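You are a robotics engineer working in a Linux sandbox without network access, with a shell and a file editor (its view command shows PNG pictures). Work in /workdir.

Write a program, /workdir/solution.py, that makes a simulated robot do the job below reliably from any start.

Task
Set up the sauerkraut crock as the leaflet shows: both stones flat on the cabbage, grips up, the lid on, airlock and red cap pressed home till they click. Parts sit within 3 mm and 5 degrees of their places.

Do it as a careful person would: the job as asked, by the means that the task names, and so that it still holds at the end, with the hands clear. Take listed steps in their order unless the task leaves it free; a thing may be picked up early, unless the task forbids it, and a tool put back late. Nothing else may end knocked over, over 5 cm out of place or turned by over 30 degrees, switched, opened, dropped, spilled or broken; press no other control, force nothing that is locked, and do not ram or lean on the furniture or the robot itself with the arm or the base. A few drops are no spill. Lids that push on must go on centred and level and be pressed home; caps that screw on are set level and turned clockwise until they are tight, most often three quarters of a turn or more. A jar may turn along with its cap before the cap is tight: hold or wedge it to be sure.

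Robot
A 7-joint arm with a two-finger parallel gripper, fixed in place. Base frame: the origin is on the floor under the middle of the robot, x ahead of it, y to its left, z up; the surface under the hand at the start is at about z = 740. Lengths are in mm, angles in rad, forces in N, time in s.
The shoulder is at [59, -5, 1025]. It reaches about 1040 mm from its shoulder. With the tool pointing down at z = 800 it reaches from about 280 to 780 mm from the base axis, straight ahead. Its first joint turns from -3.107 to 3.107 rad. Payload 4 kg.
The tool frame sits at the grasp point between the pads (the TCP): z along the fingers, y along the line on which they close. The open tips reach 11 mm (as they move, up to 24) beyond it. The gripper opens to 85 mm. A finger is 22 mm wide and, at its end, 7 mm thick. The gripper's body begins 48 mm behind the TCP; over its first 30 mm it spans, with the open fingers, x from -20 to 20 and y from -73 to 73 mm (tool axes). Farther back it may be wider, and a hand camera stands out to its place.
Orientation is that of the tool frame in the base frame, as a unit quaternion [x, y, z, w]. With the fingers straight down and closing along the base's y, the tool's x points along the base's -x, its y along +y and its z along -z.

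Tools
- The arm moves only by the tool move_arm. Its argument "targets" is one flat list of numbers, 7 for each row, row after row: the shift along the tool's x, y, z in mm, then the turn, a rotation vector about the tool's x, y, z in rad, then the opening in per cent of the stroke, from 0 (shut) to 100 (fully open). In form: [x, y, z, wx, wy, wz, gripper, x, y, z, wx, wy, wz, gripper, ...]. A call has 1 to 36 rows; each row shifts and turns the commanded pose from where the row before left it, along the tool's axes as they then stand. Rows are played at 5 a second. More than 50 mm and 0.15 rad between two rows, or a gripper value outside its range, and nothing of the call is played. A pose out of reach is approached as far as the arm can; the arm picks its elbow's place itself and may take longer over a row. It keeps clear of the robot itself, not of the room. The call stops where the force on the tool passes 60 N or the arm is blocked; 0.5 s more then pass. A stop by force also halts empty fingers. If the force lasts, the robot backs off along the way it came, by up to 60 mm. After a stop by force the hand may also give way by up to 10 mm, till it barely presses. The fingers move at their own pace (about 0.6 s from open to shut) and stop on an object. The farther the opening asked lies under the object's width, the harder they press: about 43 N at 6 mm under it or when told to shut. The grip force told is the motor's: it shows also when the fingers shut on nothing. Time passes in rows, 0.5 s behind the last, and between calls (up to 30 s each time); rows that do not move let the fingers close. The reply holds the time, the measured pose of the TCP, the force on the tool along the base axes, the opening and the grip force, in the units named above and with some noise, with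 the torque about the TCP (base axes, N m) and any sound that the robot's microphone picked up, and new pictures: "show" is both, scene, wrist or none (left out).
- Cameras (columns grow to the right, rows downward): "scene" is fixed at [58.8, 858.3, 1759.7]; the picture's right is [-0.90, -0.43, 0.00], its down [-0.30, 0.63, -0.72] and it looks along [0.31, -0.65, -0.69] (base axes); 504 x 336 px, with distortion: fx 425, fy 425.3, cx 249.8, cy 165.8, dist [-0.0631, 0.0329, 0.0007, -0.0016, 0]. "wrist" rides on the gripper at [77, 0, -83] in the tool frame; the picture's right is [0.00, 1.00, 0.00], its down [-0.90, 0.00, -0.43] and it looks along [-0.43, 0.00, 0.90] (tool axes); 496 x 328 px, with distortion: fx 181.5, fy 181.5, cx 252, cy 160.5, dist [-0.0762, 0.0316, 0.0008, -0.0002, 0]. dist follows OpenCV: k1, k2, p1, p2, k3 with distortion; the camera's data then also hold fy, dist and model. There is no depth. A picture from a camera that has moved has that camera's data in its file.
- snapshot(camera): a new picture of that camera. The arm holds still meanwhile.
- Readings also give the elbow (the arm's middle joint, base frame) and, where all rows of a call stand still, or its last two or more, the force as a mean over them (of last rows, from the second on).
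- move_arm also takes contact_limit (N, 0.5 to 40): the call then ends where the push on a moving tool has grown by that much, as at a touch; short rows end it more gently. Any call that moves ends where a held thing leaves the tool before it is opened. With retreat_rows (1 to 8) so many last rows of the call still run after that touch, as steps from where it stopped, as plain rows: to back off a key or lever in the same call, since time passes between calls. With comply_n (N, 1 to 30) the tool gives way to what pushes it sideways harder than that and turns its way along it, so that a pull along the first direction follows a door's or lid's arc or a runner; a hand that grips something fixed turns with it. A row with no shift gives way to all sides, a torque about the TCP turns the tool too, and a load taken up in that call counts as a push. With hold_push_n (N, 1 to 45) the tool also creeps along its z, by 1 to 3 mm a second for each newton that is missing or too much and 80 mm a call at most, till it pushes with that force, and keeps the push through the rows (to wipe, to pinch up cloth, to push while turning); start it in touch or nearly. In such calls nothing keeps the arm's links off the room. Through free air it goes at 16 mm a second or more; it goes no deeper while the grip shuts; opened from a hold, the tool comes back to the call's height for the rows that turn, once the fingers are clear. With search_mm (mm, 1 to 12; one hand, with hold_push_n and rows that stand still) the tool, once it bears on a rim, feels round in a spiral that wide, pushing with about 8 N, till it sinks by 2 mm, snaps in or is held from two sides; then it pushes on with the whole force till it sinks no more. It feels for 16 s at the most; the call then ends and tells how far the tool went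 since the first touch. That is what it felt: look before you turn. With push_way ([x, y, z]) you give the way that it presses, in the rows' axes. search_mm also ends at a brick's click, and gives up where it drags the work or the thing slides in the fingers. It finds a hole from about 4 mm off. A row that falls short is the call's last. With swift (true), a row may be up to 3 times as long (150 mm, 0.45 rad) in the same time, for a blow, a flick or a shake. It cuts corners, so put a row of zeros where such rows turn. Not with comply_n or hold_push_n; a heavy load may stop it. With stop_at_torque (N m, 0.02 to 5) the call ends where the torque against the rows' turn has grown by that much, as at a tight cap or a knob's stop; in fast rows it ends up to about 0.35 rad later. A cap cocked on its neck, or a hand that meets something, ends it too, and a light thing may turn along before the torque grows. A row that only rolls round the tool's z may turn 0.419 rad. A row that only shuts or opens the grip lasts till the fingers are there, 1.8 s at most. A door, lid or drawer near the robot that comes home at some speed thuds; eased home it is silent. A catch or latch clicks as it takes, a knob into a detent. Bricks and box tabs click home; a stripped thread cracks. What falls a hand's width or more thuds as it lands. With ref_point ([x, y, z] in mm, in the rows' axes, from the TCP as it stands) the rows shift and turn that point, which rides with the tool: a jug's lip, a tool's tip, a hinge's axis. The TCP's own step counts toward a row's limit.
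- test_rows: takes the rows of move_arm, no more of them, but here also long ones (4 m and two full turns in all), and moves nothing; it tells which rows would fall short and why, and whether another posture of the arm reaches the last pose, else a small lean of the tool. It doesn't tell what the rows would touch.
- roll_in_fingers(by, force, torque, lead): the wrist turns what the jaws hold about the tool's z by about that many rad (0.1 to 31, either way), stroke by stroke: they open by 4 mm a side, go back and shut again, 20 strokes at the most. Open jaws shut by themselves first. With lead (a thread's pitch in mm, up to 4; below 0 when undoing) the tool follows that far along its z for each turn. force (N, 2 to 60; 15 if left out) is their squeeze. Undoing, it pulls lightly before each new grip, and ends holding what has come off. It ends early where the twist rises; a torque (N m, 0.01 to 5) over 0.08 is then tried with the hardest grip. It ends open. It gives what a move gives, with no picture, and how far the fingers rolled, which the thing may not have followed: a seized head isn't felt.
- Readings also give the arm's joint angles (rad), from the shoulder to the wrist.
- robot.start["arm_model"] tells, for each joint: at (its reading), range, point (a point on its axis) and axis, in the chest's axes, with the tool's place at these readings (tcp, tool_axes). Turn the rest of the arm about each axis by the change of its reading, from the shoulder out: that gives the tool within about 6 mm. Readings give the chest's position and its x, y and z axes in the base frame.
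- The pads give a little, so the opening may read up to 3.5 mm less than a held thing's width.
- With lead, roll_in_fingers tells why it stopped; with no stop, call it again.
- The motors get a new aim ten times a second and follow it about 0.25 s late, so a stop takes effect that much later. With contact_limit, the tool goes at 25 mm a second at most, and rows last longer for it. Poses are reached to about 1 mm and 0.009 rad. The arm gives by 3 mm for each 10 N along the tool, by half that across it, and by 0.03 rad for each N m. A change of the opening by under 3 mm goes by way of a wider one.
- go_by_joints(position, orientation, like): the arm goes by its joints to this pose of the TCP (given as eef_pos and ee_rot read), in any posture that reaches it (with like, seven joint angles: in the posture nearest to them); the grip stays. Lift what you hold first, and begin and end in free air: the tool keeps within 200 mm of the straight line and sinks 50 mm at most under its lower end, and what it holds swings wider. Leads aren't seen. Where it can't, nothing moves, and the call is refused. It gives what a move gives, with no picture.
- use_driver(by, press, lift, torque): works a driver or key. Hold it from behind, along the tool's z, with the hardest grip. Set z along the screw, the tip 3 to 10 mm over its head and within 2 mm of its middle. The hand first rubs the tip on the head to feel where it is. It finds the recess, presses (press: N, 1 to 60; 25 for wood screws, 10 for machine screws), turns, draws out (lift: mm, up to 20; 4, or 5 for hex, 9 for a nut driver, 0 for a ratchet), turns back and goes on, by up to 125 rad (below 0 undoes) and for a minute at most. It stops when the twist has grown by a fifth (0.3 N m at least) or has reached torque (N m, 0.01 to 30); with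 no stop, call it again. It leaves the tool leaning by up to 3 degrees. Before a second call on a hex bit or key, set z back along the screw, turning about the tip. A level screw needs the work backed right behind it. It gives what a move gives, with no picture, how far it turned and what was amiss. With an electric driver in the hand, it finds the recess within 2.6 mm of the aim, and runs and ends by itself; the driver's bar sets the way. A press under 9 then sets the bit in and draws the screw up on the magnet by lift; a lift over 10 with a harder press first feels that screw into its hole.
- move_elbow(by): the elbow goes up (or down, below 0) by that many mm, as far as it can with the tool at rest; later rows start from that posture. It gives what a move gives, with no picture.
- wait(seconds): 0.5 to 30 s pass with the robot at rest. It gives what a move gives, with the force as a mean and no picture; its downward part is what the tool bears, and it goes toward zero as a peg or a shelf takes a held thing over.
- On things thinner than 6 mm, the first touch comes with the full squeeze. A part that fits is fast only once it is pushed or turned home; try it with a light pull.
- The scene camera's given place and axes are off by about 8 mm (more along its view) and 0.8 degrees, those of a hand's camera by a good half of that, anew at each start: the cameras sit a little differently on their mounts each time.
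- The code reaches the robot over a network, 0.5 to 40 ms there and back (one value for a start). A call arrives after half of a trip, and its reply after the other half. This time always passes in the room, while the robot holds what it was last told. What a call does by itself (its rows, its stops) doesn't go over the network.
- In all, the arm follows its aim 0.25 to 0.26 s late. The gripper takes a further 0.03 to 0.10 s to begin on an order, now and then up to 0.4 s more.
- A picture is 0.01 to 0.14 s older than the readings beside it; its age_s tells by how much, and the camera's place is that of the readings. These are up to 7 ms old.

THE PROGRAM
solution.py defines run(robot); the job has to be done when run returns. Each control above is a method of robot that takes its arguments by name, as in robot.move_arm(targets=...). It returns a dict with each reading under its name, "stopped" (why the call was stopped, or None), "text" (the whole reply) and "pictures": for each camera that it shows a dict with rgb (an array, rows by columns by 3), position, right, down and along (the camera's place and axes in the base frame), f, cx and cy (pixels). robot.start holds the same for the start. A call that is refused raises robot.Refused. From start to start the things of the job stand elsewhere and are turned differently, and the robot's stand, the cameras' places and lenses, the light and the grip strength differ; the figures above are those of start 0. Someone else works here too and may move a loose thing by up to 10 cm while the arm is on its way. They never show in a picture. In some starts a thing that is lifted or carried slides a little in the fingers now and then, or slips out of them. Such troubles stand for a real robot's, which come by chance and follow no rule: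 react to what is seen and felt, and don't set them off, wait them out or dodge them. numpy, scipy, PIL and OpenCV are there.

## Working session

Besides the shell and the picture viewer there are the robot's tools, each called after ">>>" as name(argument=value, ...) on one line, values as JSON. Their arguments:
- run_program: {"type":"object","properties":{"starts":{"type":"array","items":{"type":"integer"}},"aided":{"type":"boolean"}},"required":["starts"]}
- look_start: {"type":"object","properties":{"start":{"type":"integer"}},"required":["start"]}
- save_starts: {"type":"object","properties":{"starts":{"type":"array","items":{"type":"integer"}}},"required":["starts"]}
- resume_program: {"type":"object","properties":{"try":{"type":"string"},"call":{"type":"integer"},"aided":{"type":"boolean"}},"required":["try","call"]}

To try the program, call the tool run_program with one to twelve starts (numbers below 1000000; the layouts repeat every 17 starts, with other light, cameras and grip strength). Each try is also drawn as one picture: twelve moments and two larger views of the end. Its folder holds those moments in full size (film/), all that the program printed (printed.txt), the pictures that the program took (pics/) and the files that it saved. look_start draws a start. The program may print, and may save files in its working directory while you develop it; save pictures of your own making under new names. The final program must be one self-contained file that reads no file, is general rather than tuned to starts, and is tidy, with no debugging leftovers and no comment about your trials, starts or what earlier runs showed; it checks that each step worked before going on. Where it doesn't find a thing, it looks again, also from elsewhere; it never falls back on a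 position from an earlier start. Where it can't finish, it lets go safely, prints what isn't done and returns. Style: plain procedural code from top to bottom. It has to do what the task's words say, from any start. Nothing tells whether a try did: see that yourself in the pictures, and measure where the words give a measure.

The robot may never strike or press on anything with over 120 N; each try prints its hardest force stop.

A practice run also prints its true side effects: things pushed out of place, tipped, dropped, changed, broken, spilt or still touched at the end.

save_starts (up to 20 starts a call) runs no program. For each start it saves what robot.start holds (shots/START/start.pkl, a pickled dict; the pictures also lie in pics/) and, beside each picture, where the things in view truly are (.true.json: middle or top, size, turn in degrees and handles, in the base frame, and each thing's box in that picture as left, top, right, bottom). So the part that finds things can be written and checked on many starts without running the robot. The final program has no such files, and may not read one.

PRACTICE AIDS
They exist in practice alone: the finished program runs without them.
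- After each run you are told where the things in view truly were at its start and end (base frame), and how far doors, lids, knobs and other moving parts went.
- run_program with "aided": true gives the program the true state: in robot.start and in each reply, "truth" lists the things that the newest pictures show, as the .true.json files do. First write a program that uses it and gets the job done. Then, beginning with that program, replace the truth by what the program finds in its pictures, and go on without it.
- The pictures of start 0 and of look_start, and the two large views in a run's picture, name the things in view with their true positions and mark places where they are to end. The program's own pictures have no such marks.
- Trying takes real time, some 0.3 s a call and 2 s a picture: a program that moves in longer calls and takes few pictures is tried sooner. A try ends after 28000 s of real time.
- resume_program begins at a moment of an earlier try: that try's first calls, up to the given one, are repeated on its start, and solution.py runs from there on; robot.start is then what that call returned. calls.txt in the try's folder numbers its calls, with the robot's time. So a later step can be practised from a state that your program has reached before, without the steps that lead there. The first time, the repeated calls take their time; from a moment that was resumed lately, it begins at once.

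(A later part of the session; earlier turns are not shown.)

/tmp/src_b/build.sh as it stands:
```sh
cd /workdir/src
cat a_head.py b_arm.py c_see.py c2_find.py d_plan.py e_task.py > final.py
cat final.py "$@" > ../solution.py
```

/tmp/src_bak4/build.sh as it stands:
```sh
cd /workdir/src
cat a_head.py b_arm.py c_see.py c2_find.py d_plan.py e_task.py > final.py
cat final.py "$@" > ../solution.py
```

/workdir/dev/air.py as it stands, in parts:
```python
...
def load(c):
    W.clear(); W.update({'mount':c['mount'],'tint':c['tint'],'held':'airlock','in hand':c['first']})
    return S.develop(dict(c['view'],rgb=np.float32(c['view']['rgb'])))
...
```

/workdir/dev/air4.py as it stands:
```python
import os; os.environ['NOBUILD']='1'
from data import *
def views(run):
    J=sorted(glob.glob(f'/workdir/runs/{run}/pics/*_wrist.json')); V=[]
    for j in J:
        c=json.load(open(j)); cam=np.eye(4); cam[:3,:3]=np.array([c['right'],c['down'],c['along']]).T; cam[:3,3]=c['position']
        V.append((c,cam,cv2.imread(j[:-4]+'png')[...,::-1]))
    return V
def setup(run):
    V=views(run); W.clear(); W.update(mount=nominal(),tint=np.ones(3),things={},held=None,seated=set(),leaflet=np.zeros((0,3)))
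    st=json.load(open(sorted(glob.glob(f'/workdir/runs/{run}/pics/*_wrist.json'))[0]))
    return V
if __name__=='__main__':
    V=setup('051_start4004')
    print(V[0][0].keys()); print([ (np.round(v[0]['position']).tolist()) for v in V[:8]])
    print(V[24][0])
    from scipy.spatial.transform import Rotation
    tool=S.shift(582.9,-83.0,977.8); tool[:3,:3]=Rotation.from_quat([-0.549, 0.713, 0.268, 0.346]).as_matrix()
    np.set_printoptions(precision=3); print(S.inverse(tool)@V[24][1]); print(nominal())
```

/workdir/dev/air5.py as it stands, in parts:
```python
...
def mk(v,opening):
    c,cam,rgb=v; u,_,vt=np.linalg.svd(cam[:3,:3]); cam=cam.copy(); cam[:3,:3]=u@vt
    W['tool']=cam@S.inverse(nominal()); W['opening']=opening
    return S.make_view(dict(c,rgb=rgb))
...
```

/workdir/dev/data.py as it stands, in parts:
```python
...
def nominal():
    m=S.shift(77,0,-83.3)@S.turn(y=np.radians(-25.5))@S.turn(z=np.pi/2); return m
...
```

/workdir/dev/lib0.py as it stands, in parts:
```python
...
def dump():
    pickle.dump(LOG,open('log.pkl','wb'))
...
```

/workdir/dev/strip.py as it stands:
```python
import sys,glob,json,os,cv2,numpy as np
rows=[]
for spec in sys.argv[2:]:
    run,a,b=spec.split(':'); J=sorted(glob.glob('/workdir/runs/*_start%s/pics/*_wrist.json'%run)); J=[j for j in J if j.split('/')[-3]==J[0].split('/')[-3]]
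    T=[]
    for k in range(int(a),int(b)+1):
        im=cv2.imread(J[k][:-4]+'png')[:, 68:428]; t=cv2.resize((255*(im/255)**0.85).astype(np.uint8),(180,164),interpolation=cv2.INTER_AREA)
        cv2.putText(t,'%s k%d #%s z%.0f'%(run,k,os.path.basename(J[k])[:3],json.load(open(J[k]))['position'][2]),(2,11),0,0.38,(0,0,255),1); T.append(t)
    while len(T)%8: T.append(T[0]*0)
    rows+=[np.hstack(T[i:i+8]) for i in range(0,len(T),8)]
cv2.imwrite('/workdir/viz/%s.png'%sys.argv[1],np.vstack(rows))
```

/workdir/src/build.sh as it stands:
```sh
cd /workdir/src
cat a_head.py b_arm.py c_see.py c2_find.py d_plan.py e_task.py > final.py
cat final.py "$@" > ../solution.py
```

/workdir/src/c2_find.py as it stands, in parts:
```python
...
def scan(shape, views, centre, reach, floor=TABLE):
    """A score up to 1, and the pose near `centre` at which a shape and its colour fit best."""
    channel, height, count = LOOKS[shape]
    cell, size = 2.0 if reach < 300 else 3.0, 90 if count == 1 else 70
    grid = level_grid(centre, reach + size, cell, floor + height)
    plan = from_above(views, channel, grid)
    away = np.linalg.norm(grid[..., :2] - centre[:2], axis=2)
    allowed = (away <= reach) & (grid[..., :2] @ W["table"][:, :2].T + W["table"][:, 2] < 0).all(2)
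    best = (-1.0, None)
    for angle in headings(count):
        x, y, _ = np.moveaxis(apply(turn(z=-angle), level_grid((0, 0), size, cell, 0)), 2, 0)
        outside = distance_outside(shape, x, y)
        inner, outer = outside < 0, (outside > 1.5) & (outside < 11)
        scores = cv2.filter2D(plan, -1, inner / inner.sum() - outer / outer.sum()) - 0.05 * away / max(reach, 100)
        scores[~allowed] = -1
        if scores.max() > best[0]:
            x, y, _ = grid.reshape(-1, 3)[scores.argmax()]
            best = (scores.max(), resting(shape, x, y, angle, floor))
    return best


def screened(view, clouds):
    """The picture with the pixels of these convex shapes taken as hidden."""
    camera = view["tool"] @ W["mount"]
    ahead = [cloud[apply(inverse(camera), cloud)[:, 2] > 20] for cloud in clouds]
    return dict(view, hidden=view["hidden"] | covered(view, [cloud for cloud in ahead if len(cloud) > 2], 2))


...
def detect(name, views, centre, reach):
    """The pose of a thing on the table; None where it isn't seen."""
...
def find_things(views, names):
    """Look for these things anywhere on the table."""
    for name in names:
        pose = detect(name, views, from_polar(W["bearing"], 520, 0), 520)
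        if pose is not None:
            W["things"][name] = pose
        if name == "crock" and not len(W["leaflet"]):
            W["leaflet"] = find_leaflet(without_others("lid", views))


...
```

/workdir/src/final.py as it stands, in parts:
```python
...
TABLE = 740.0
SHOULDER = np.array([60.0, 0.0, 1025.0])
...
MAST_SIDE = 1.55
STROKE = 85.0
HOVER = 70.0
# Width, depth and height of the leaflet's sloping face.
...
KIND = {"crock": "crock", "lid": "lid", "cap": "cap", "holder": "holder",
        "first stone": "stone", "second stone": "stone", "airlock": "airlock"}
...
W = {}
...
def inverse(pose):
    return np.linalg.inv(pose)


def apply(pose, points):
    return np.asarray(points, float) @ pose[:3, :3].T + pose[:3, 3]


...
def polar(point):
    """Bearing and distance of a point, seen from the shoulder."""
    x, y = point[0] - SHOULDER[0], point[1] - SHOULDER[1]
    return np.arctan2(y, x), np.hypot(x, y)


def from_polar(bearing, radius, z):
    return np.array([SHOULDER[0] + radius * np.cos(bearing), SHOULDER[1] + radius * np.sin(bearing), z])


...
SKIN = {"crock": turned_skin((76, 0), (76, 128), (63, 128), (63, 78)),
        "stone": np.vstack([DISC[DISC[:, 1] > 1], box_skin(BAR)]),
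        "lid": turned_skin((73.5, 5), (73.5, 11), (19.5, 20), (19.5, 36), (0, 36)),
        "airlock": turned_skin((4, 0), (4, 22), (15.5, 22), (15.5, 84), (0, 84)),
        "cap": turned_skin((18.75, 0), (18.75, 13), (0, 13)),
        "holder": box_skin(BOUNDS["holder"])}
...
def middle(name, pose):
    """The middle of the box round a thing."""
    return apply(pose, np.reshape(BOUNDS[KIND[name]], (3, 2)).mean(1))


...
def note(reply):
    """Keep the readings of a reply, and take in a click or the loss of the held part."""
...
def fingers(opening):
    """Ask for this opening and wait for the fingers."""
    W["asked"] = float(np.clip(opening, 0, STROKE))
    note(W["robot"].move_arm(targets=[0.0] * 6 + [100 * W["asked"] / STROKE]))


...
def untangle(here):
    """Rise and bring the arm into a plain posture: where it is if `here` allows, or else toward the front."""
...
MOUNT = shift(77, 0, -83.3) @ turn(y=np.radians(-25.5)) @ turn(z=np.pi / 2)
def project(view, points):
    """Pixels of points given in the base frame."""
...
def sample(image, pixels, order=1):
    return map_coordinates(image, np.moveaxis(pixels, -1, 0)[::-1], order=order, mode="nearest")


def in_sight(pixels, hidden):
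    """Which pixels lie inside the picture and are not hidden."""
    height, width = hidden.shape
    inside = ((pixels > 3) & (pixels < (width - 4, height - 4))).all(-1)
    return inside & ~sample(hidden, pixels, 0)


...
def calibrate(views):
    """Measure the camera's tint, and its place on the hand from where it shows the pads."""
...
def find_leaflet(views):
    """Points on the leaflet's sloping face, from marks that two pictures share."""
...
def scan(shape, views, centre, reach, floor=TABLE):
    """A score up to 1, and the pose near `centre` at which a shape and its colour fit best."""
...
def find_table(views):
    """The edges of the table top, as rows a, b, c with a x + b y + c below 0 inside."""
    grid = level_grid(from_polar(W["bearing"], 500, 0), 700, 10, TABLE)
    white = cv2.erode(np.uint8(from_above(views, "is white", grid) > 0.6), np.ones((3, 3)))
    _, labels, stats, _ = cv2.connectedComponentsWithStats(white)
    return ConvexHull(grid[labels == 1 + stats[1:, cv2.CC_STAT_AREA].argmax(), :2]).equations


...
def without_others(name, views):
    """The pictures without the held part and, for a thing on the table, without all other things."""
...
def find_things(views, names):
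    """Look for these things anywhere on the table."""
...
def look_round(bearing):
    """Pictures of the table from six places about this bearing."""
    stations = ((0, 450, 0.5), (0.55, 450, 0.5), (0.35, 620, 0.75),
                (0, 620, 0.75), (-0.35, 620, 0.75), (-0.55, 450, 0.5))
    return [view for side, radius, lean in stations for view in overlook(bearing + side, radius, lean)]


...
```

View /workdir/viz/z.png

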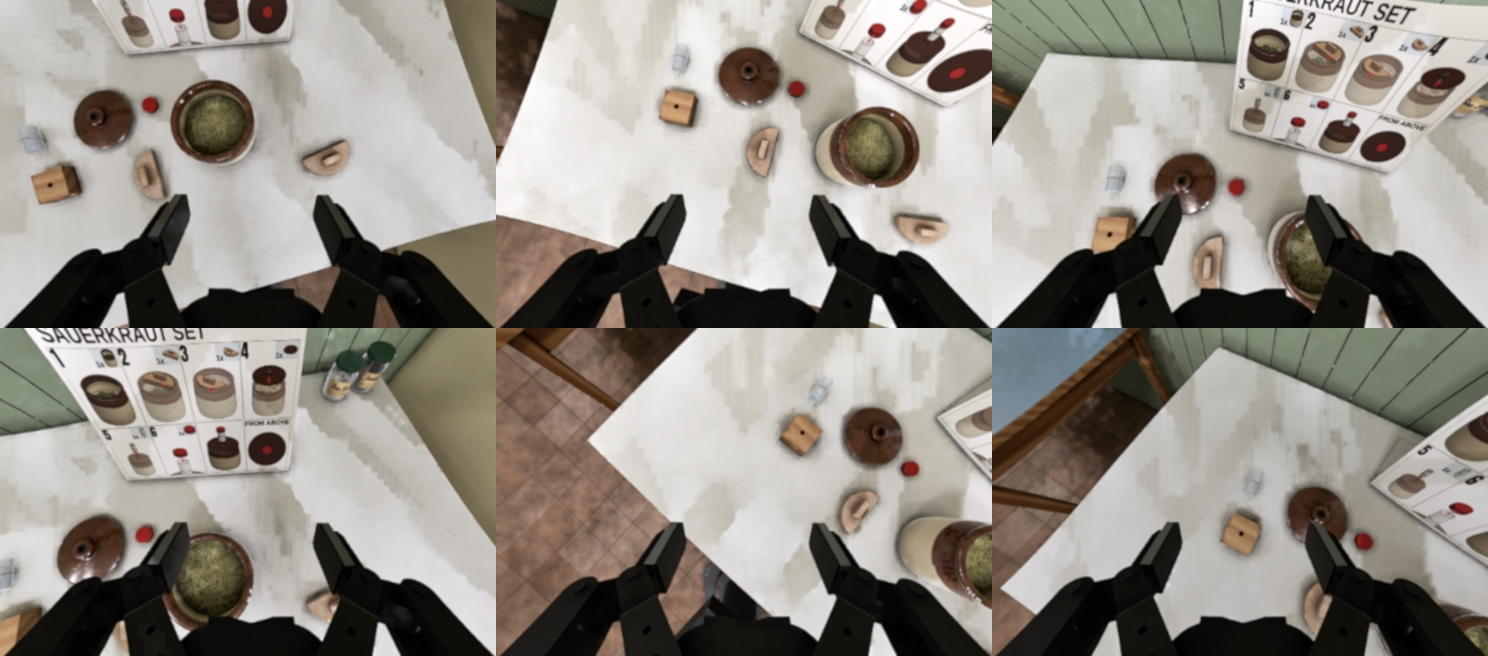

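View /workdir/runs/054_start6026/film.png

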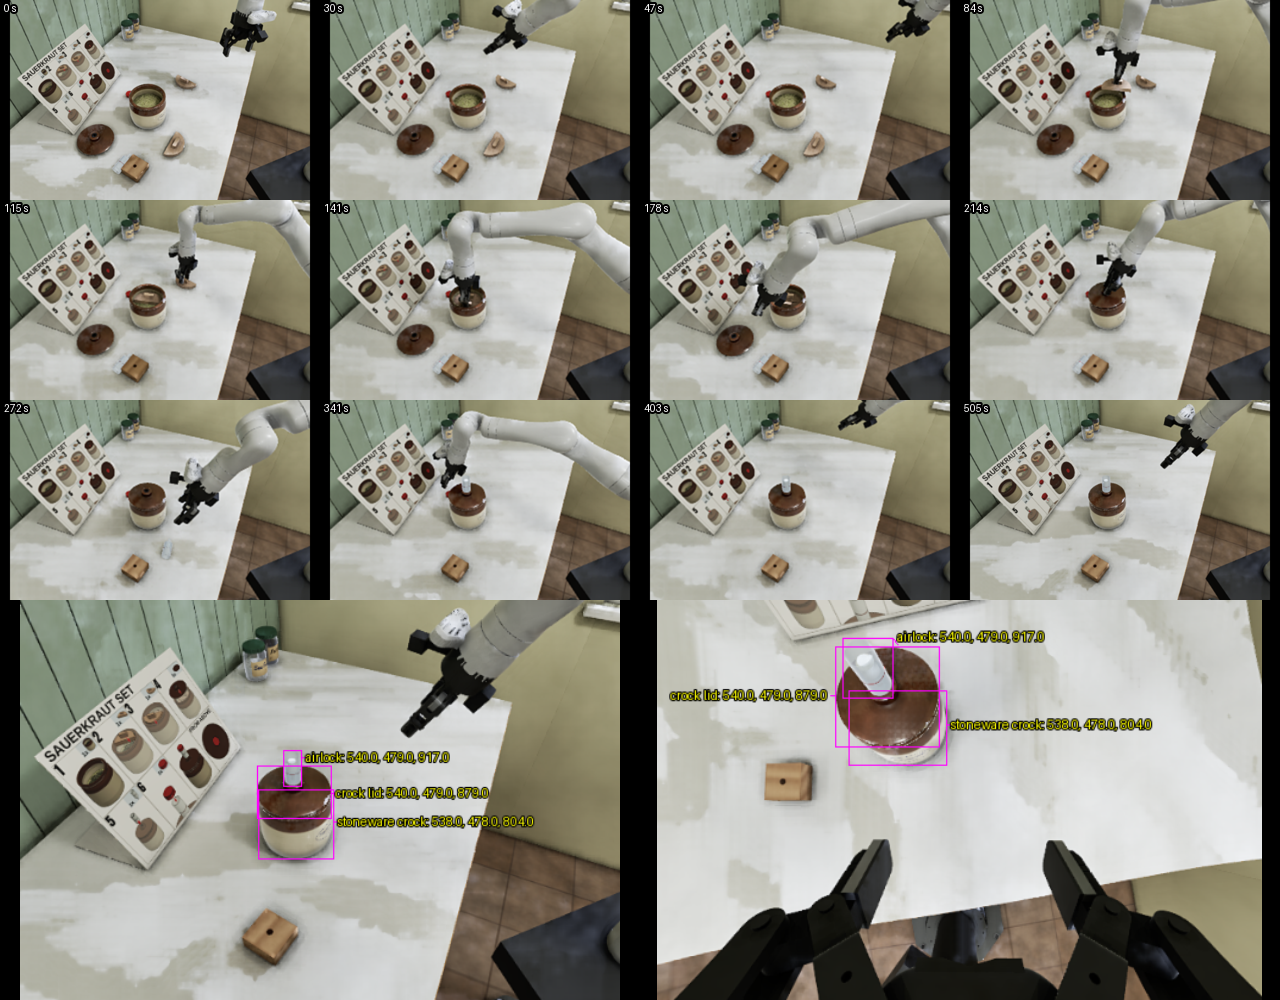

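```bash
cd /workdir && cp src/final.py /tmp/final.py && cd dev && cat > miss.py <<'EOF'
from air5 import *
V=setup('054_start5012'); vs=[mk(v,85) for v in V[1:7]]; W['bearing']=S.polar(vs[0]['tool'][:3,3])[0]
S.calibrate(vs); W['table']=S.find_table(vs); S.find_things(vs,list(S.KIND))
np.set_printoptions(precision=3)
print('tint',W['tint'],{n:np.round(S.middle(n,p)).tolist() for n,p in W['things'].items()})
u=S.without_others('airlock',vs)
print('scan',S.scan('airlock',u,S.from_polar(W['bearing'],520,0),520))
print('scan near',S.scan('airlock',u,np.array([725,364,0.]),30))
pts=np.array([(725+x,364+y,756) for x in(-8,0,8) for y in (-20,-10,0,10,20)],float)
for v in vs:
    px=S.project(v,pts); ok=S.in_sight(px,v['hidden']); px2=S.project(v,pts+(0,70,0))
    print(ok.mean(),[ (ch,round(float(S.sample(v[ch],px).mean()),3),round(float(S.sample(v[ch],px2).mean()),3)) for ch in ('light','red','warm','is clear')])
v=vs[1]; cv2.imwrite('/workdir/viz/z.png',np.hstack([np.uint8(v['is clear']*255),np.uint8(np.clip(128-v['red']/(v['light']+.02)*1500,0,255)),np.uint8(np.clip(128-v['warm']/(v['light']+.02)*1000,0,255))]))
EOF
python miss.py; cat /workdir/runs/054_start6026/calls.txt | sed -n 175,215p | tr '\n' ';'; ls /workdir/runs/054_start6026/pics/*png | sed -n 33,40p; ls /workdir/runs/054_start6026/film
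```

```text
tint [1.015 0.999 0.986] {'crock': [624.0, -84.0, 804.0], 'lid': [743.0, 192.0, 758.0], 'cap': [745.0, 70.0, 746.0], 'holder': [616.0, 329.0, 756.0], 'first stone': [494.0, -308.0, 758.0], 'second stone': [574.0, 116.0, 758.0]}
scan (np.float64(0.30900150660153886), array([[ -0.   ,   0.991,   0.131, 714.318],
       [ -0.   ,  -0.131,   0.991, 313.362],
       [  1.   ,   0.   ,   0.   , 755.5  ],
       [  0.   ,   0.   ,   0.   ,   1.   ]]))
scan near (np.float64(0.4403139820098877), array([[ -0.   ,   0.131,   0.991, 685.359],
       [ -0.   ,  -0.991,   0.131, 358.518],
       [  1.   ,   0.   ,   0.   , 755.5  ],
       [  0.   ,   0.   ,   0.   ,   1.   ]]))
1.0 [('light', 0.775, 0.881), ('red', -0.031, 0.004), ('warm', -0.054, 0.041), ('is clear', 0.845, 0.034)]
1.0 [('light', 0.804, 0.888), ('red', -0.021, 0.004), ('warm', -0.036, 0.039), ('is clear', 0.604, 0.043)]
1.0 [('light', 0.816, 0.91), ('red', -0.026, 0.003), ('warm', -0.044, 0.034), ('is clear', 0.68, 0.048)]
0.3333333333333333 [('light', 0.793, 0.996), ('red', -0.033, -0.008), ('warm', -0.059, -0.01), ('is clear', 0.87, 0.275)]
0.0 [('light', 0.674, 0.674), ('red', 0.029, 0.029), ('warm', 0.055, 0.055), ('is clear', 0.0, 0.0)]
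0.0 [('light', 0.998, 0.994), ('red', 0.003, 0.002), ('warm', 0.016, 0.016), ('is clear', 0.05, 0.062)]
175 335.3 s move_arm;176 336.5 s move_arm;177 340.7 s move_arm;178 341.9 s wait;179 342.6 s move_arm;180 343.6 s move_arm;181 344.8 s wait;182 348.1 s move_arm;183 348.8 s move_arm;184 350.5 s move_arm;185 352.1 s move_arm;186 353.3 s wait;187 359.6 s move_arm;188 361.1 s move_arm;189 362.2 s move_arm;190 363.5 s move_arm;191 364.2 s move_arm;192 368.9 s move_arm;193 369.6 s move_arm;194 374.4 s move_arm;195 375.6 s wait;196 376.3 s move_arm;197 377.6 s move_arm;198 378.3 s move_arm;199 383.1 s move_arm;200 383.8 s move_arm;201 388.4 s move_arm;202 389.6 s wait;203 390.3 s move_arm;204 394.9 s move_arm;205 396.1 s wait;206 396.8 s move_arm;207 401.4 s move_arm;208 402.6 s wait;209 403.3 s move_arm;210 407.7 s move_arm;211 408.9 s wait;212 409.6 s move_arm;213 415.9 s move_arm;214 417.1 s wait;215 417.9 s move_arm;/workdir/runs/054_start6026/pics/193_wrist.png
/workdir/runs/054_start6026/pics/207_wrist.png
/workdir/runs/054_start6026/pics/212_wrist.png
/workdir/runs/054_start6026/pics/216_wrist.png
/workdir/runs/054_start6026/pics/225_wrist.png
/workdir/runs/054_start6026/pics/227_wrist.png
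/workdir/runs/054_start6026/pics/230_wrist.png
/workdir/runs/054_start6026/pics/232_wrist.png
00_0s.png
01_30s.png
02_47s.png
03_84s.png
04_115s.png
05_141s.png
06_178s.png
07_214s.png
08_272s.png
09_341s.png
10_403s.png
11_505s.png
```

View /workdir/viz/z.png

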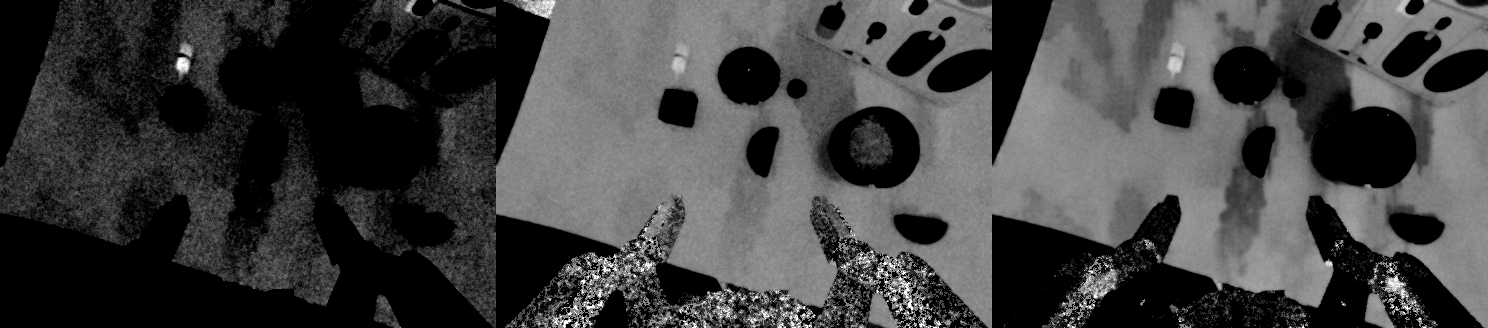

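```bash
cd /workdir/dev && cat > miss2.py <<'EOF'
from air5 import *
V=setup('054_start5012'); vs=[mk(v,85) for v in V[1:7]]; W['bearing']=S.polar(vs[0]['tool'][:3,3])[0]
c=S.from_polar(W['bearing'],520,0); print('bearing',W['bearing'],'centre',c,'airlock away',np.hypot(725-c[0],364-c[1]))
# distance of each thing from the scan's centre in all unaided tries
LAY={}
import re
for d in sorted(glob.glob('/workdir/runs/05[1-4]_start*')+glob.glob('/workdir/runs/04[59]_start*')):
    J=sorted(glob.glob(d+'/pics/*_wrist.json'))
    if len(J)<8: continue
    c=json.load(open(J[1])); cam=np.eye(4); cam[:3,:3]=np.array([c['right'],c['down'],c['along']]).T; cam[:3,3]=c['position']
    b=S.polar((cam@S.inverse(nominal()))[:3,3])[0]; LAY.setdefault(int(d.split('start')[-1])%17,[]).append(round(b,2))
for k in sorted(LAY): print(k,LAY[k])
EOF
python miss2.py
```

```text
bearing -0.2725882660886862 centre [ 560.8 -140.     0. ] airlock away 530.0703453549963
0 [np.float64(-0.06), np.float64(-0.23), np.float64(0.31)]
1 [np.float64(-0.41), np.float64(-0.1)]
2 [np.float64(0.39), np.float64(0.24), np.float64(0.01)]
3 [np.float64(0.01), np.float64(0.08)]
4 [np.float64(0.13)]
5 [np.float64(0.24), np.float64(-0.19), np.float64(-0.3)]
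6 [np.float64(0.02), np.float64(0.01), np.float64(-0.28)]
7 [np.float64(-0.26), np.float64(0.13)]
8 [np.float64(0.58), np.float64(0.93), np.float64(0.61), np.float64(0.62)]
9 [np.float64(0.25), np.float64(-0.09), np.float64(0.13), np.float64(-0.16), np.float64(0.26)]
10 [np.float64(0.09), np.float64(0.46), np.float64(0.41), np.float64(0.39)]
11 [np.float64(0.98), np.float64(0.62), np.float64(1.14), np.float64(0.64), np.float64(0.64), np.float64(0.68)]
12 [np.float64(1.11), np.float64(1.07), np.float64(1.04), np.float64(1.07), np.float64(1.05)]
13 [np.float64(1.55), np.float64(1.37), np.float64(1.54), np.float64(1.55), np.float64(1.42)]
14 [np.float64(-0.26), np.float64(-0.16), np.float64(-0.21), np.float64(-0.27)]
15 [np.float64(0.79), np.float64(0.4), np.float64(0.88), np.float64(0.97)]
16 [np.float64(-0.0), np.float64(-0.01), np.float64(-0.37), np.float64(-0.39)]
```

```bash
cd /workdir && cat > dev/probe_cap.py <<'EOF'
import numpy as np
def run(robot):
    s = robot.start
    print(s["text"][:900].replace("\n", " | "))
    for k in range(5):
        r = robot.move_arm(targets=[0] * 7, show="both")
        print(r["time_s"], r["eef_pos"], r["opening"], [(t["centre"], t.get("tilt")) for t in r["truth"] if "cap" in t["name"]], [l for l in r["text"].split("\n") if "heard" in l])
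EOF
cp dev/probe_cap.py solution.py
```

```text
(no output)
```

>>> resume_program(try="054_start6026", call=187, aided=true)

```text
start 6026: the program ran to its end; ended at 363 s after 5 calls; force stops 0; side effects: kraut cap on the floor; picture: runs/055_start6026/film.png
truly, at the start (base frame, mm): stoneware crock middle [538.0, 478.0, 804.0], turned -44.0 degrees; weighting stone middle [352.0, 426.0, 758.0], turned 132.0 degrees; weighting stone middle [675.0, 246.0, 758.0], turned 29.0 degrees; crock lid middle [494.0, 716.0, 758.0], turned -44.0 degrees; airlock middle [353.0, 637.0, 756.0], turned -144.0 degrees; red airlock cap middle [696.0, 519.0, 746.0], turned -110.0 degrees
truly, at the end (base frame, mm): stoneware crock middle [538.0, 478.0, 804.0], turned -44.0 degrees; crock lid middle [540.0, 479.0, 879.0], turned -48.0 degrees; airlock middle [540.0, 479.0, 917.0], turned 48.0 degrees; airlock holder middle [314.0, 603.0, 756.0], turned -54.0 degrees; leaflet middle [770.0, 733.0, 873.0], turned -41.0 degrees
time_s: 359.6 | eef_pos: [510.5, 452.4, 1017.4] | ee_rot: [0.91, 0.376, 0.159, -0.067] | wrist_force: [-0.5, -0.3, -0.2] | moment: [-0.05, 0.0, 0.0] | opening: 0.0 | grip_force: 21.5 | joint angles: [0.469, 0.644, -0.607, 1.213, 0.456, 1.052, -0.293] | elbow: [286.4, 108.1, 1363.0] | joints allow a turn about the tool's z of: [3.491, -3.665] | chest position: [0.0, 0.1, 1025.0] | chest axes: [[1.0, 0.0, 0.0], [0.0, 1.0, 0.0], [0.0, 0.0, 1.0]] | heard: thud | stopped in row 28: the held thing left the tool; the commanded pose is now the measured one
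360.3 [510.5, 452.5, 1017.8] 0.0 [] ['heard: thud, thud']
361.0 [510.5, 452.5, 1017.7] 0.0 [] []
361.8 [510.5, 452.5, 1017.7] 0.0 [] []
362.5 [510.5, 452.5, 1017.7] 0.0 [] []
363.2 [510.5, 452.5, 1017.7] 0.0 [] []
```

```bash
cd /workdir && sh src/build.sh && cmp solution.py /tmp/final_unaided_d.py && echo restored; NOBUILD=1 python dev/strip.py z 6026:32:39
```

```text
restored
```

View /workdir/runs/055_start6026/film.png

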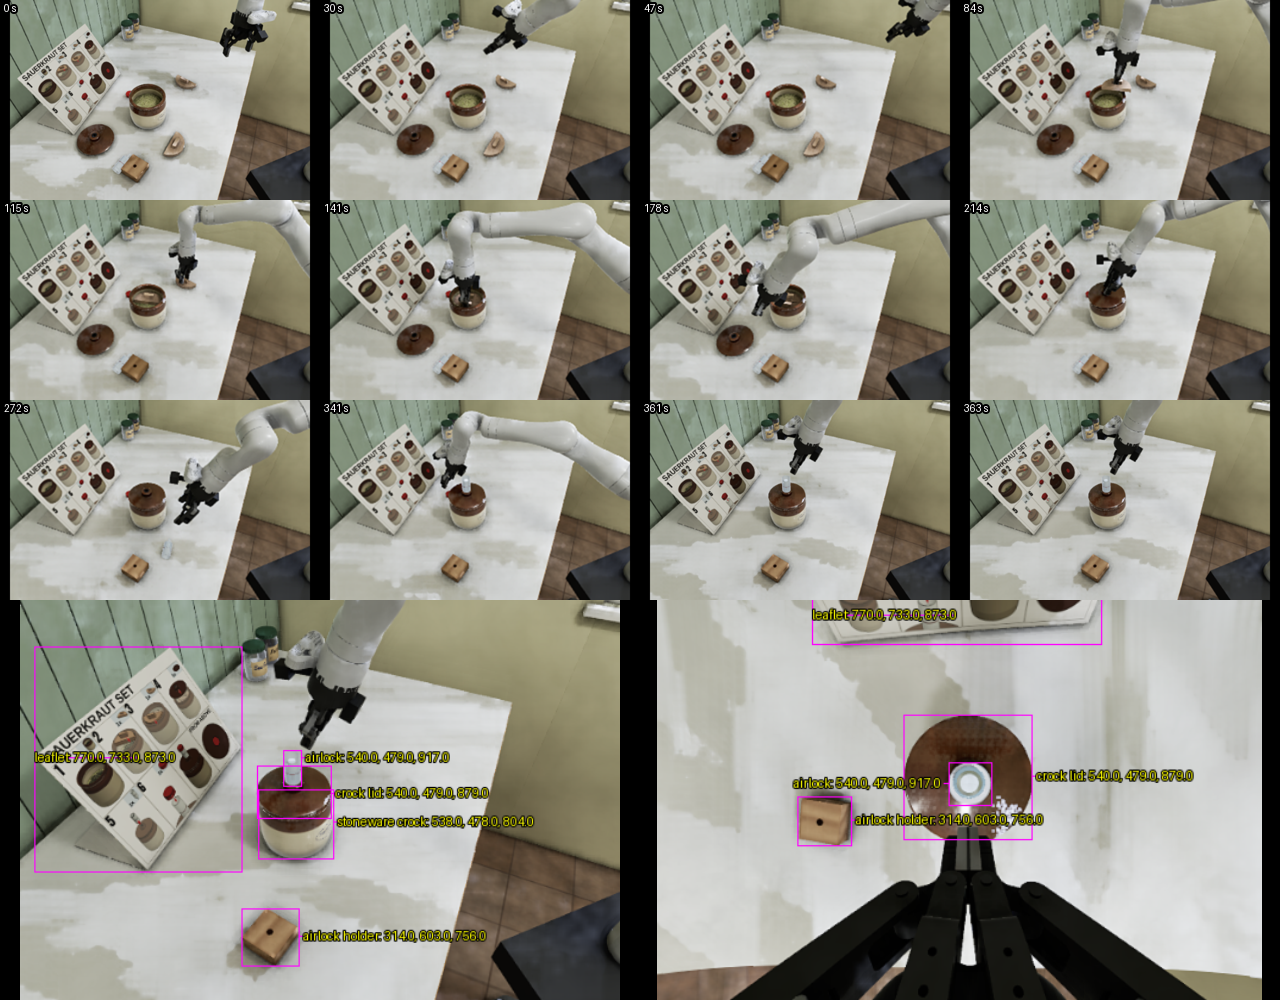

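View /workdir/viz/z.png

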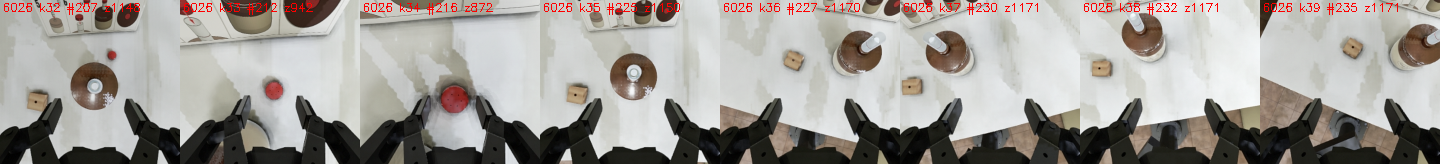

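```bash
cd /workdir/dev && cat > reach.py <<'EOF'
from air5 import *
from multiprocessing import Pool
RUNS=[d.split('/')[-1] for n in ('032','045','049','051','053','054') for d in sorted(glob.glob(f'/workdir/runs/{n}_start*'))]
def one(run):
    cv2.setNumThreads(1)
    V=setup(run)
    if len(V)<8: return None
    vs=[mk(v,85) for v in V[1:7]]; W['bearing']=S.polar(vs[0]['tool'][:3,3])[0]
    S.calibrate(vs); W['table']=S.find_table(vs); R={}
    c=S.from_polar(W['bearing'],520,0)
    for name in S.KIND:
        u=S.without_others(name,vs)
        a=S.detect(name,vs,c,520); b=S.detect(name,vs,c,800)
        s1=S.scan(S.KIND[name],u,c,800)
        if b is not None: W['things'][name]=b
        u2=[S.screened(v,[S.apply(b,S.SKIN[S.KIND[name]])]) for v in u] if b is not None else u
        s2=S.scan(S.KIND[name],u2,c,800)
        R[name]=(None if a is None else S.middle(name,a),None if b is None else S.middle(name,b),s1[0],s2[0],S.middle(name,s2[1]),np.linalg.norm((S.middle(name,s1[1])-c)[:2]))
        if name=='crock': W['leaflet']=S.find_leaflet(S.without_others('lid',vs))
    return run,R
if __name__=='__main__':
    R=[r for r in Pool(2).map(one,RUNS,1) if r]; pickle.dump(R,open('/tmp/reach.pkl','wb'))
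EOF
time python reach.py && cat > reach2.py <<'EOF'
import pickle,numpy as np
np.set_printoptions(precision=0,suppress=True)
R=pickle.load(open('/tmp/reach.pkl','rb')); print(len(R))
for name in R[0][1]:
    t=np.array([r[name][2] for _,r in R]); f=np.array([r[name][3] for _,r in R]); a=np.array([r[name][5] for _,r in R])
    print(name,'best min %.2f med %.2f'%(t.min(),np.median(t)),'second max %.2f med %.2f'%(f.max(),np.median(f)),'least margin %.2f'%(t-f).min(),'away max %.0f'%a.max())
    for run,r in R:
        x=r[name]
        if x[0] is None or x[1] is None or np.linalg.norm(x[0]-x[1])>4 or (x[2]-x[3]<0.12 and name!='first stone'): print('   ',run,x[0],x[1],'%.2f %.2f'%x[2:4],x[4])
EOF
python reach2.py
```

```text
Still running in the background as job /tmp/bash_jobs.1000/6007458dc172 (pid 12165).
```

```bash
cat /tmp/bash_jobs.1000/6007458dc172/stdout /tmp/bash_jobs.1000/6007458dc172/stderr; ps aux | grep reach | head; uptime
```

```text
agent    12396  0.0  0.0   4320  2652 ?        S    06:24   0:00 grep reach
 06:24:27 up 11:19,  0 users,  load average: 2.88, 2.97, 2.38
```

```bash
cat /tmp/bash_jobs.1000/6007458dc172/stdout /tmp/bash_jobs.1000/6007458dc172/stderr
```

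```text
72
crock best min 0.25 med 0.55 second max 0.18 med 0.12 least margin 0.15 away max 339
lid best min 0.68 med 0.81 second max 0.29 med 0.14 least margin 0.52 away max 448
cap best min 0.73 med 0.84 second max 0.16 med 0.14 least margin 0.58 away max 437
holder best min 0.41 med 0.64 second max 0.34 med 0.27 least margin 0.23 away max 477
first stone best min 0.63 med 0.74 second max 0.84 med 0.68 least margin 0.00 away max 419
    053_start5002 [408. 186. 758.] [ 516. -206.  758.] 0.84 0.84 [408. 185. 758.]
    053_start5003 [ 462. -258.  758.] [456. 212. 758.] 0.75 0.75 [ 462. -255.  758.]
    054_start6033 [411. 510. 758.] [702. 195. 758.] 0.74 0.73 [409. 511. 758.]
second stone best min 0.59 med 0.68 second max 0.64 med 0.54 least margin 0.00 away max 786
    032_start1000 [573. 118. 758.] [573. 118. 758.] 0.67 0.61 [1049. -647.  758.]
    032_start1002 [ 642. -418.  758.] [ 642. -418.  758.] 0.62 0.54 [1039. -711.  758.]
    032_start1004 [742. 201. 758.] [742. 201. 758.] 0.64 0.55 [ 990. -700.  758.]
    032_start1007 [ 518. -206.  758.] [ 518. -206.  758.] 0.69 0.59 [1008. -663.  758.]
    032_start1009 [ 744. -362.  758.] [ 744. -363.  758.] 0.64 0.57 [ 986. -711.  758.]
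    032_start1010 [ 525. -237.  758.] [ 525. -237.  758.] 0.68 0.62 [1036. -592.  758.]
    045_start1013 [ 691. -188.  758.] [ 691. -188.  758.] 0.65 0.57 [ 977. -448.  758.]
    045_start2015 [ 753. -201.  758.] [ 753. -201.  758.] 0.67 0.57 [1031. -553.  758.]
    049_start3001 [ 757. -201.  758.] [ 757. -201.  758.] 0.66 0.61 [1038. -549.  758.]
    049_start3010 [741. 198. 758.] [741. 198. 758.] 0.67 0.58 [ 987. -708.  758.]
    051_start4004 [ 758. -201.  758.] [ 758. -201.  758.] 0.67 0.58 [1053. -657.  758.]
    051_start4005 [ 692. -189.  758.] None 0.62 0.62 [ 979. -446.  758.]
    053_start5008 [ 694. -189.  758.] [ 694. -189.  758.] 0.68 0.64 [ 987. -454.  758.]
    054_start5012 [574. 116. 758.] [574. 116. 758.] 0.68 0.59 [1053. -656.  758.]
    054_start5016 [745. 204. 758.] [745. 204. 758.] 0.65 0.58 [ 991. -700.  758.]
    054_start6017 [ 644. -417.  758.] [ 644. -417.  758.] 0.69 0.57 [1036. -707.  758.]
    054_start6020 [ 720. -195.  758.] [ 720. -195.  758.] 0.65 0.61 [1036. -559.  758.]
    054_start6023 [459. 215. 758.] [459. 215. 758.] 0.67 0.58 [1042. -657.  758.]
airlock best min 0.34 med 0.50 second max 0.47 med 0.38 least margin 0.00 away max 779
    032_start1000 [723. 366. 756.] None 0.42 0.42 [1184. -410.  756.]
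    032_start1002 [668. 212. 756.] None 0.36 0.36 [1171. -306.  756.]
    032_start1004 [435.  18. 756.] [435.  18. 756.] 0.45 0.40 [1095.  134.  756.]
    032_start1008 [778. 216. 756.] [778. 216. 756.] 0.49 0.47 [1164.  220.  756.]
    032_start1011 [351. 639. 756.] None 0.35 0.35 [ 699. 1042.  756.]
    045_start1013 [503. 526. 756.] [503. 526. 756.] 0.46 0.40 [1082.  575.  756.]
    045_start1014 [224. 686. 756.] [224. 686. 756.] 0.40 0.35 [702. 974. 756.]
    045_start1015 [235. 489. 756.] [235. 489. 756.] 0.43 0.37 [ 670. 1070.  756.]
    045_start2000 [228. 688. 756.] [228. 688. 756.] 0.40 0.34 [1067.  645.  756.]
    045_start2003 [724. 364. 756.] [724. 364. 756.] 0.51 0.40 [1184. -409.  756.]
    045_start2006 [508. 333. 756.] [508. 333. 756.] 0.45 0.40 [1101. -334.  756.]
    045_start2012 [531. 204. 756.] [531. 204. 756.] 0.54 0.44 [1099.  133.  756.]
    045_start2015 [502. 306. 756.] [502. 306. 756.] 0.50 0.41 [1133. -280.  756.]
    045_start2018 [237. 490. 756.] None 0.39 0.39 [ 683. 1079.  756.]
    049_start3000 [356. 638. 756.] None 0.39 0.39 [1113.  639.  756.]
    049_start3006 [727. 371. 756.] [727. 371. 756.] 0.44 0.38 [1143.  197.  756.]
    049_start3007 [299. 460. 756.] [299. 460. 756.] 0.53 0.42 [744. 933. 756.]
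    049_start3008 [664. 211. 756.] None 0.43 0.43 [1192.  161.  756.]
    051_start4001 [532. 205. 756.] [532. 205. 756.] 0.46 0.38 [1141.   96.  756.]
    051_start4002 [799. 196. 756.] [799. 196. 756.] 0.50 0.39 [1157.  270.  756.]
    051_start4003 [353. 638. 756.] [353. 638. 756.] 0.39 0.36 [ 708. 1048.  756.]
    051_start4005 [504. 526. 756.] [504. 526. 756.] 0.40 0.38 [1087.  481.  756.]
    051_start4006 [224. 687. 756.] [224. 687. 756.] 0.49 0.43 [1088.  652.  756.]
    051_start4007 [233. 488. 756.] None 0.38 0.38 [ 671. 1074.  756.]
    051_start4008 [ 67. 536. 756.] None 0.41 0.41 [ 566. 1126.  756.]
    051_start4009 [726. 363. 756.] [726. 363. 756.] 0.47 0.39 [1223. -566.  756.]
    053_start5000 [518. 385. 756.] [518. 385. 756.] 0.40 0.37 [1138. -416.  756.]
    053_start5004 [528. 209. 756.] [528. 209. 756.] 0.48 0.42 [1088. -522.  756.]
    053_start5006 [355. 643. 756.] None 0.40 0.40 [1119.  649.  756.]
    053_start5007 [505. 310. 756.] [505. 310. 756.] 0.44 0.42 [1160.  413.  756.]
    053_start5009 [225. 687. 756.] [225. 687. 756.] 0.53 0.41 [1111.  570.  756.]
    053_start5010 [233. 491. 756.] [233. 491. 756.] 0.43 0.35 [ 674. 1073.  756.]
    054_start5012 None [727. 364. 756.] 0.41 0.36 [1146.  193.  756.]
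    054_start5013 [301. 465. 756.] [301. 465. 756.] 0.42 0.40 [748. 941. 756.]
    054_start5014 [665. 205. 756.] [665. 205. 756.] 0.49 0.38 [1166. -308.  756.]
    054_start5015 [505. 335. 756.] [505. 335. 756.] 0.38 0.37 [1081.  241.  756.]
    054_start6017 [665. 213. 756.] None 0.44 0.44 [1156. -266.  756.]
    054_start6020 [518. 388. 756.] [518. 388. 756.] 0.46 0.44 [1177. -316.  756.]
    054_start6023 [779. 220. 756.] [779. 220. 756.] 0.46 0.39 [1147.  279.  756.]
    054_start6026 [352. 637. 756.] None 0.34 0.34 [1104.  639.  756.]
    054_start6029 [222. 691. 756.] None 0.39 0.39 [1083.  638.  756.]
    054_start6031 [ 67. 539. 756.] [ 67. 539. 756.] 0.55 0.46 [ 510. 1171.  756.]

real	23m44.982s
user	46m16.219s
sys	0m6.016s
```

```bash
cd /workdir && python - <<'EOF'
p='src/c2_find.py'
s=open(p).read()
old='''    allowed = (away <= reach) & (grid[..., :2] @ W["table"][:, :2].T + W["table"][:, 2] < 0).all(2)
'''
new='''    on_table = (grid[..., :2] @ W["table"][:, :2].T + W["table"][:, 2] < 0).all(2)
    allowed = on_table & (away <= reach) & (polar(grid.T)[1].T < FURTHEST)
'''
new='''    on_table = (grid[..., :2] @ W["table"][:, :2].T + W["table"][:, 2] < 0).all(2)
    allowed = on_table & (away <= reach) & (np.linalg.norm(grid[..., :2] - SHOULDER[:2], axis=2) < FURTHEST)
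'''
assert old in s; s=s.replace(old,new)
old='''    """Look for these things anywhere on the table."""
    for name in names:
        pose = detect(name, views, from_polar(W["bearing"], 520, 0), 520)
'''
new='''    """Look for these things anywhere on the table within the arm's reach."""
    for name in names:
        pose = detect(name, views, from_polar(W["bearing"], 520, 0), 800)
'''
assert old in s; s=s.replace(old,new)
open(p,'w').write(s)
p='src/a_head.py'
s=open(p).read()
old='''STROKE = 85.0
'''
new='''# The fingers can't take a thing that lies further from the shoulder than this.
FURTHEST = 950.0
STROKE = 85.0
'''
assert old in s; s=s.replace(old,new)
open(p,'w').write(s)
EOF
sh src/build.sh && cp src/final.py /tmp/final.py && cp solution.py /tmp/final_unaided_e.py && diff /tmp/final_unaided_d.py solution.py; cp /tmp/reach.pkl /tmp/reach_old.pkl
cd dev && python - <<'EOF'
s=open('reach.py').read()
s=s.replace("a=S.detect(name,vs,c,520); b=S.detect(name,vs,c,800)\n        s1=S.scan(S.KIND[name],u,c,800)","got=[]; scan=S.scan; S.scan=lambda *x: (got.append(scan(*x)),got[-1])[1]; b=S.detect(name,vs,c,800); S.scan=scan; s1=got[0]; a=OLD[run][name][0]")
s=s.replace("None if a is None else S.middle(name,a),","a,").replace("s2=S.scan(S.KIND[name],u2,c,800)","s2=S.scan(S.KIND[name],u2,c,800) if name!='first stone' else (0,s1[1])")
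s=s.replace("def one(run):","OLD=dict(pickle.load(open('/tmp/reach_old.pkl','rb')))\ndef one(run):")
open('reach.py','w').write(s)
EOF
OMP_NUM_THREADS=1 OPENBLAS_NUM_THREADS=1 python reach.py && python reach2.py
```

```text
25a26,27
> # The fingers can't take a thing that lies further from the shoulder than this.
> FURTHEST = 950.0
817c819,820
<     allowed = (away <= reach) & (grid[..., :2] @ W["table"][:, :2].T + W["table"][:, 2] < 0).all(2)
---
>     on_table = (grid[..., :2] @ W["table"][:, :2].T + W["table"][:, 2] < 0).all(2)
>     allowed = on_table & (away <= reach) & (np.linalg.norm(grid[..., :2] - SHOULDER[:2], axis=2) < FURTHEST)
933c936
<     """Look for these things anywhere on the table."""
---
>     """Look for these things anywhere on the table within the arm's reach."""
935c938
<         pose = detect(name, views, from_polar(W["bearing"], 520, 0), 520)
---
>         pose = detect(name, views, from_polar(W["bearing"], 520, 0), 800)
72
crock best min 0.25 med 0.55 second max 0.17 med 0.11 least margin 0.15 away max 339
lid best min 0.68 med 0.81 second max 0.29 med 0.14 least margin 0.55 away max 448
cap best min 0.73 med 0.84 second max 0.16 med 0.14 least margin 0.58 away max 437
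holder best min 0.41 med 0.64 second max 0.34 med 0.25 least margin 0.23 away max 477
first stone best min 0.63 med 0.74 second max 0.00 med 0.00 least margin 0.63 away max 419
    053_start5002 [408. 186. 758.] [ 516. -206.  758.] 0.84 0.00 [ 519. -205.  758.]
    053_start5003 [ 462. -258.  758.] [456. 212. 758.] 0.75 0.00 [456. 210. 758.]
    054_start6033 [411. 510. 758.] [702. 195. 758.] 0.74 0.00 [700. 196. 758.]
second stone best min 0.59 med 0.68 second max 0.57 med 0.19 least margin 0.16 away max 492
airlock best min 0.28 med 0.50 second max 0.20 med 0.16 least margin 0.11 away max 530
    054_start5012 None [727. 364. 756.] 0.41 0.16 [ 495. -266.  756.]
    054_start6017 [665. 213. 756.] [665. 213. 756.] 0.28 0.17 [ 658. -155.  756.]
```

```bash
cd /workdir/dev && python - <<'EOF'
import pickle,numpy as np,cv2,glob
R=pickle.load(open('/tmp/reach.pkl','rb')); T=[]
for name in ('crock','airlock','holder'):
    Q=sorted((r[name][2],r[name][3],run) for run,r in R)
    print(name,[(round(float(a),2),round(float(b),2),c[9:]) for a,b,c in Q[:8]])
    if name!='holder':
        for q in Q[:3]:
            im=cv2.imread(sorted(glob.glob(f'/workdir/runs/{q[2]}/pics/*_wrist.png'))[1 if name=='crock' else 2]); cv2.putText(im,f'{name} {q[2]} {q[0]:.2f}',(4,14),0,0.5,(0,0,255),1); T.append(im)
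cv2.imwrite('/workdir/viz/z.png',np.vstack([np.hstack(T[:3]),np.hstack(T[3:])]))
EOF
```

```text
crock [(0.25, 0.1, '5015'), (0.29, 0.1, '2006'), (0.29, 0.11, '1003'), (0.36, 0.1, '3009'), (0.49, 0.12, '3008'), (0.49, 0.13, '4011'), (0.5, 0.12, '5014'), (0.5, 0.16, '1011')]
airlock [(0.28, 0.17, '6017'), (0.31, 0.14, '5006'), (0.32, 0.14, '6026'), (0.32, 0.17, '2018'), (0.33, 0.16, '1011'), (0.35, 0.2, '3000'), (0.36, 0.17, '1002'), (0.36, 0.16, '6029')]
holder [(0.41, 0.17, '2000'), (0.41, 0.15, '6029'), (0.43, 0.17, '5006'), (0.5, 0.21, '6026'), (0.5, 0.27, '6017'), (0.54, 0.21, '1003'), (0.54, 0.21, '5009'), (0.54, 0.22, '4008')]
```

View /workdir/viz/z.png

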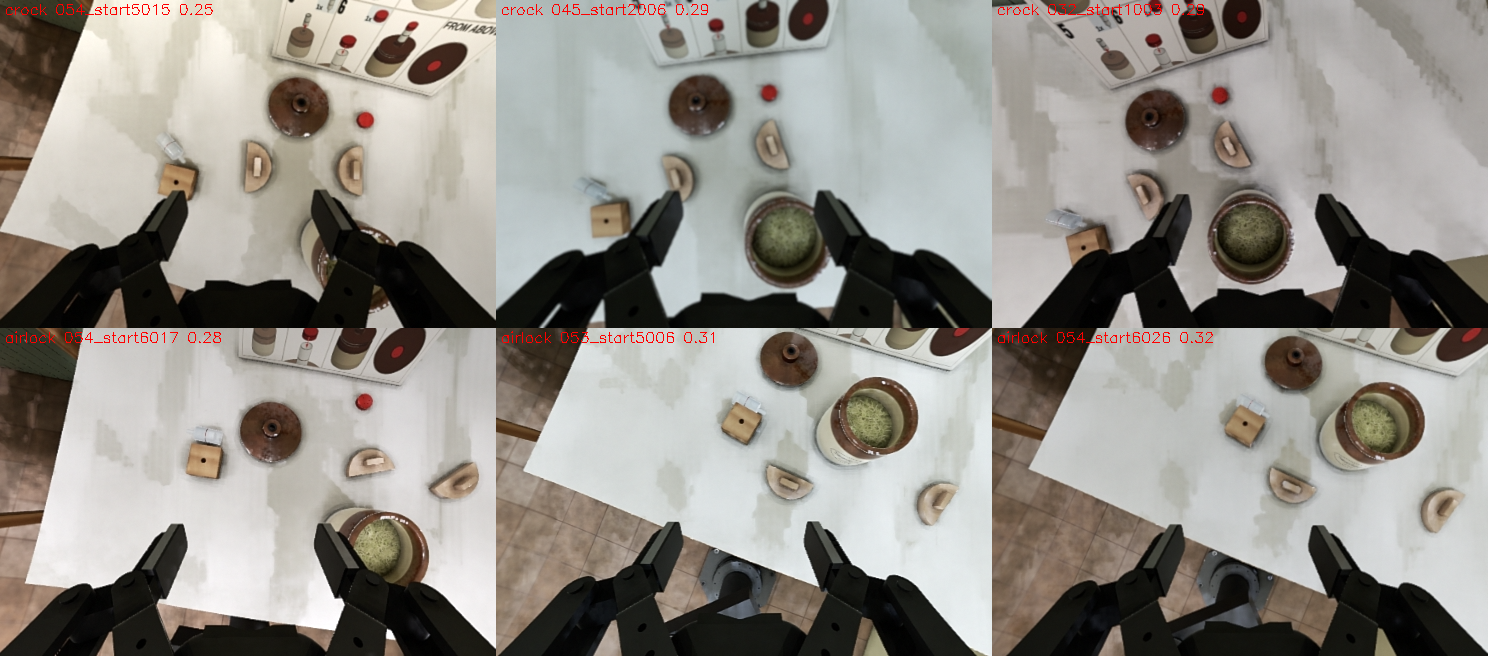

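```bash
cd /workdir && cat > src/shim_rounds.py <<'EOF'


def run(robot):
    W.update({"robot": robot, "things": {}, "leaflet": np.zeros((0, 3)), "held": None, "seated": set(),
              "asked": STROKE, "tint": np.ones(3), "mount": MOUNT})
    note(robot.start)
    W["aim"] = W["tool"]
    scene = W["robot"].start["pictures"]["scene"]
    aim = scene["position"] + scene["along"] * (TABLE - scene["position"][2]) / scene["along"][2]
    W["bearing"] = polar(aim)[0]
    fingers(STROKE)
    untangle(here=False)
    views = []
    for side in (0, 0.45, -0.45):
        new = look_round(W["bearing"] + side)
        views += new
        calibrate(views)
        W["table"] = find_table(views)
        W["things"] = {}
        find_things(views, list(KIND))
        print(side, len(views), [(n, round(float(scan(KIND[n], without_others(n, views), middle(n, p), 30)[0]), 2),
                                  np.round(middle(n, p)[:2]).tolist()) for n, p in W["things"].items() if n in ("crock", "airlock")], len(W["things"]))
EOF
sh src/build.sh shim_rounds.py
```

```text
(no output)
```

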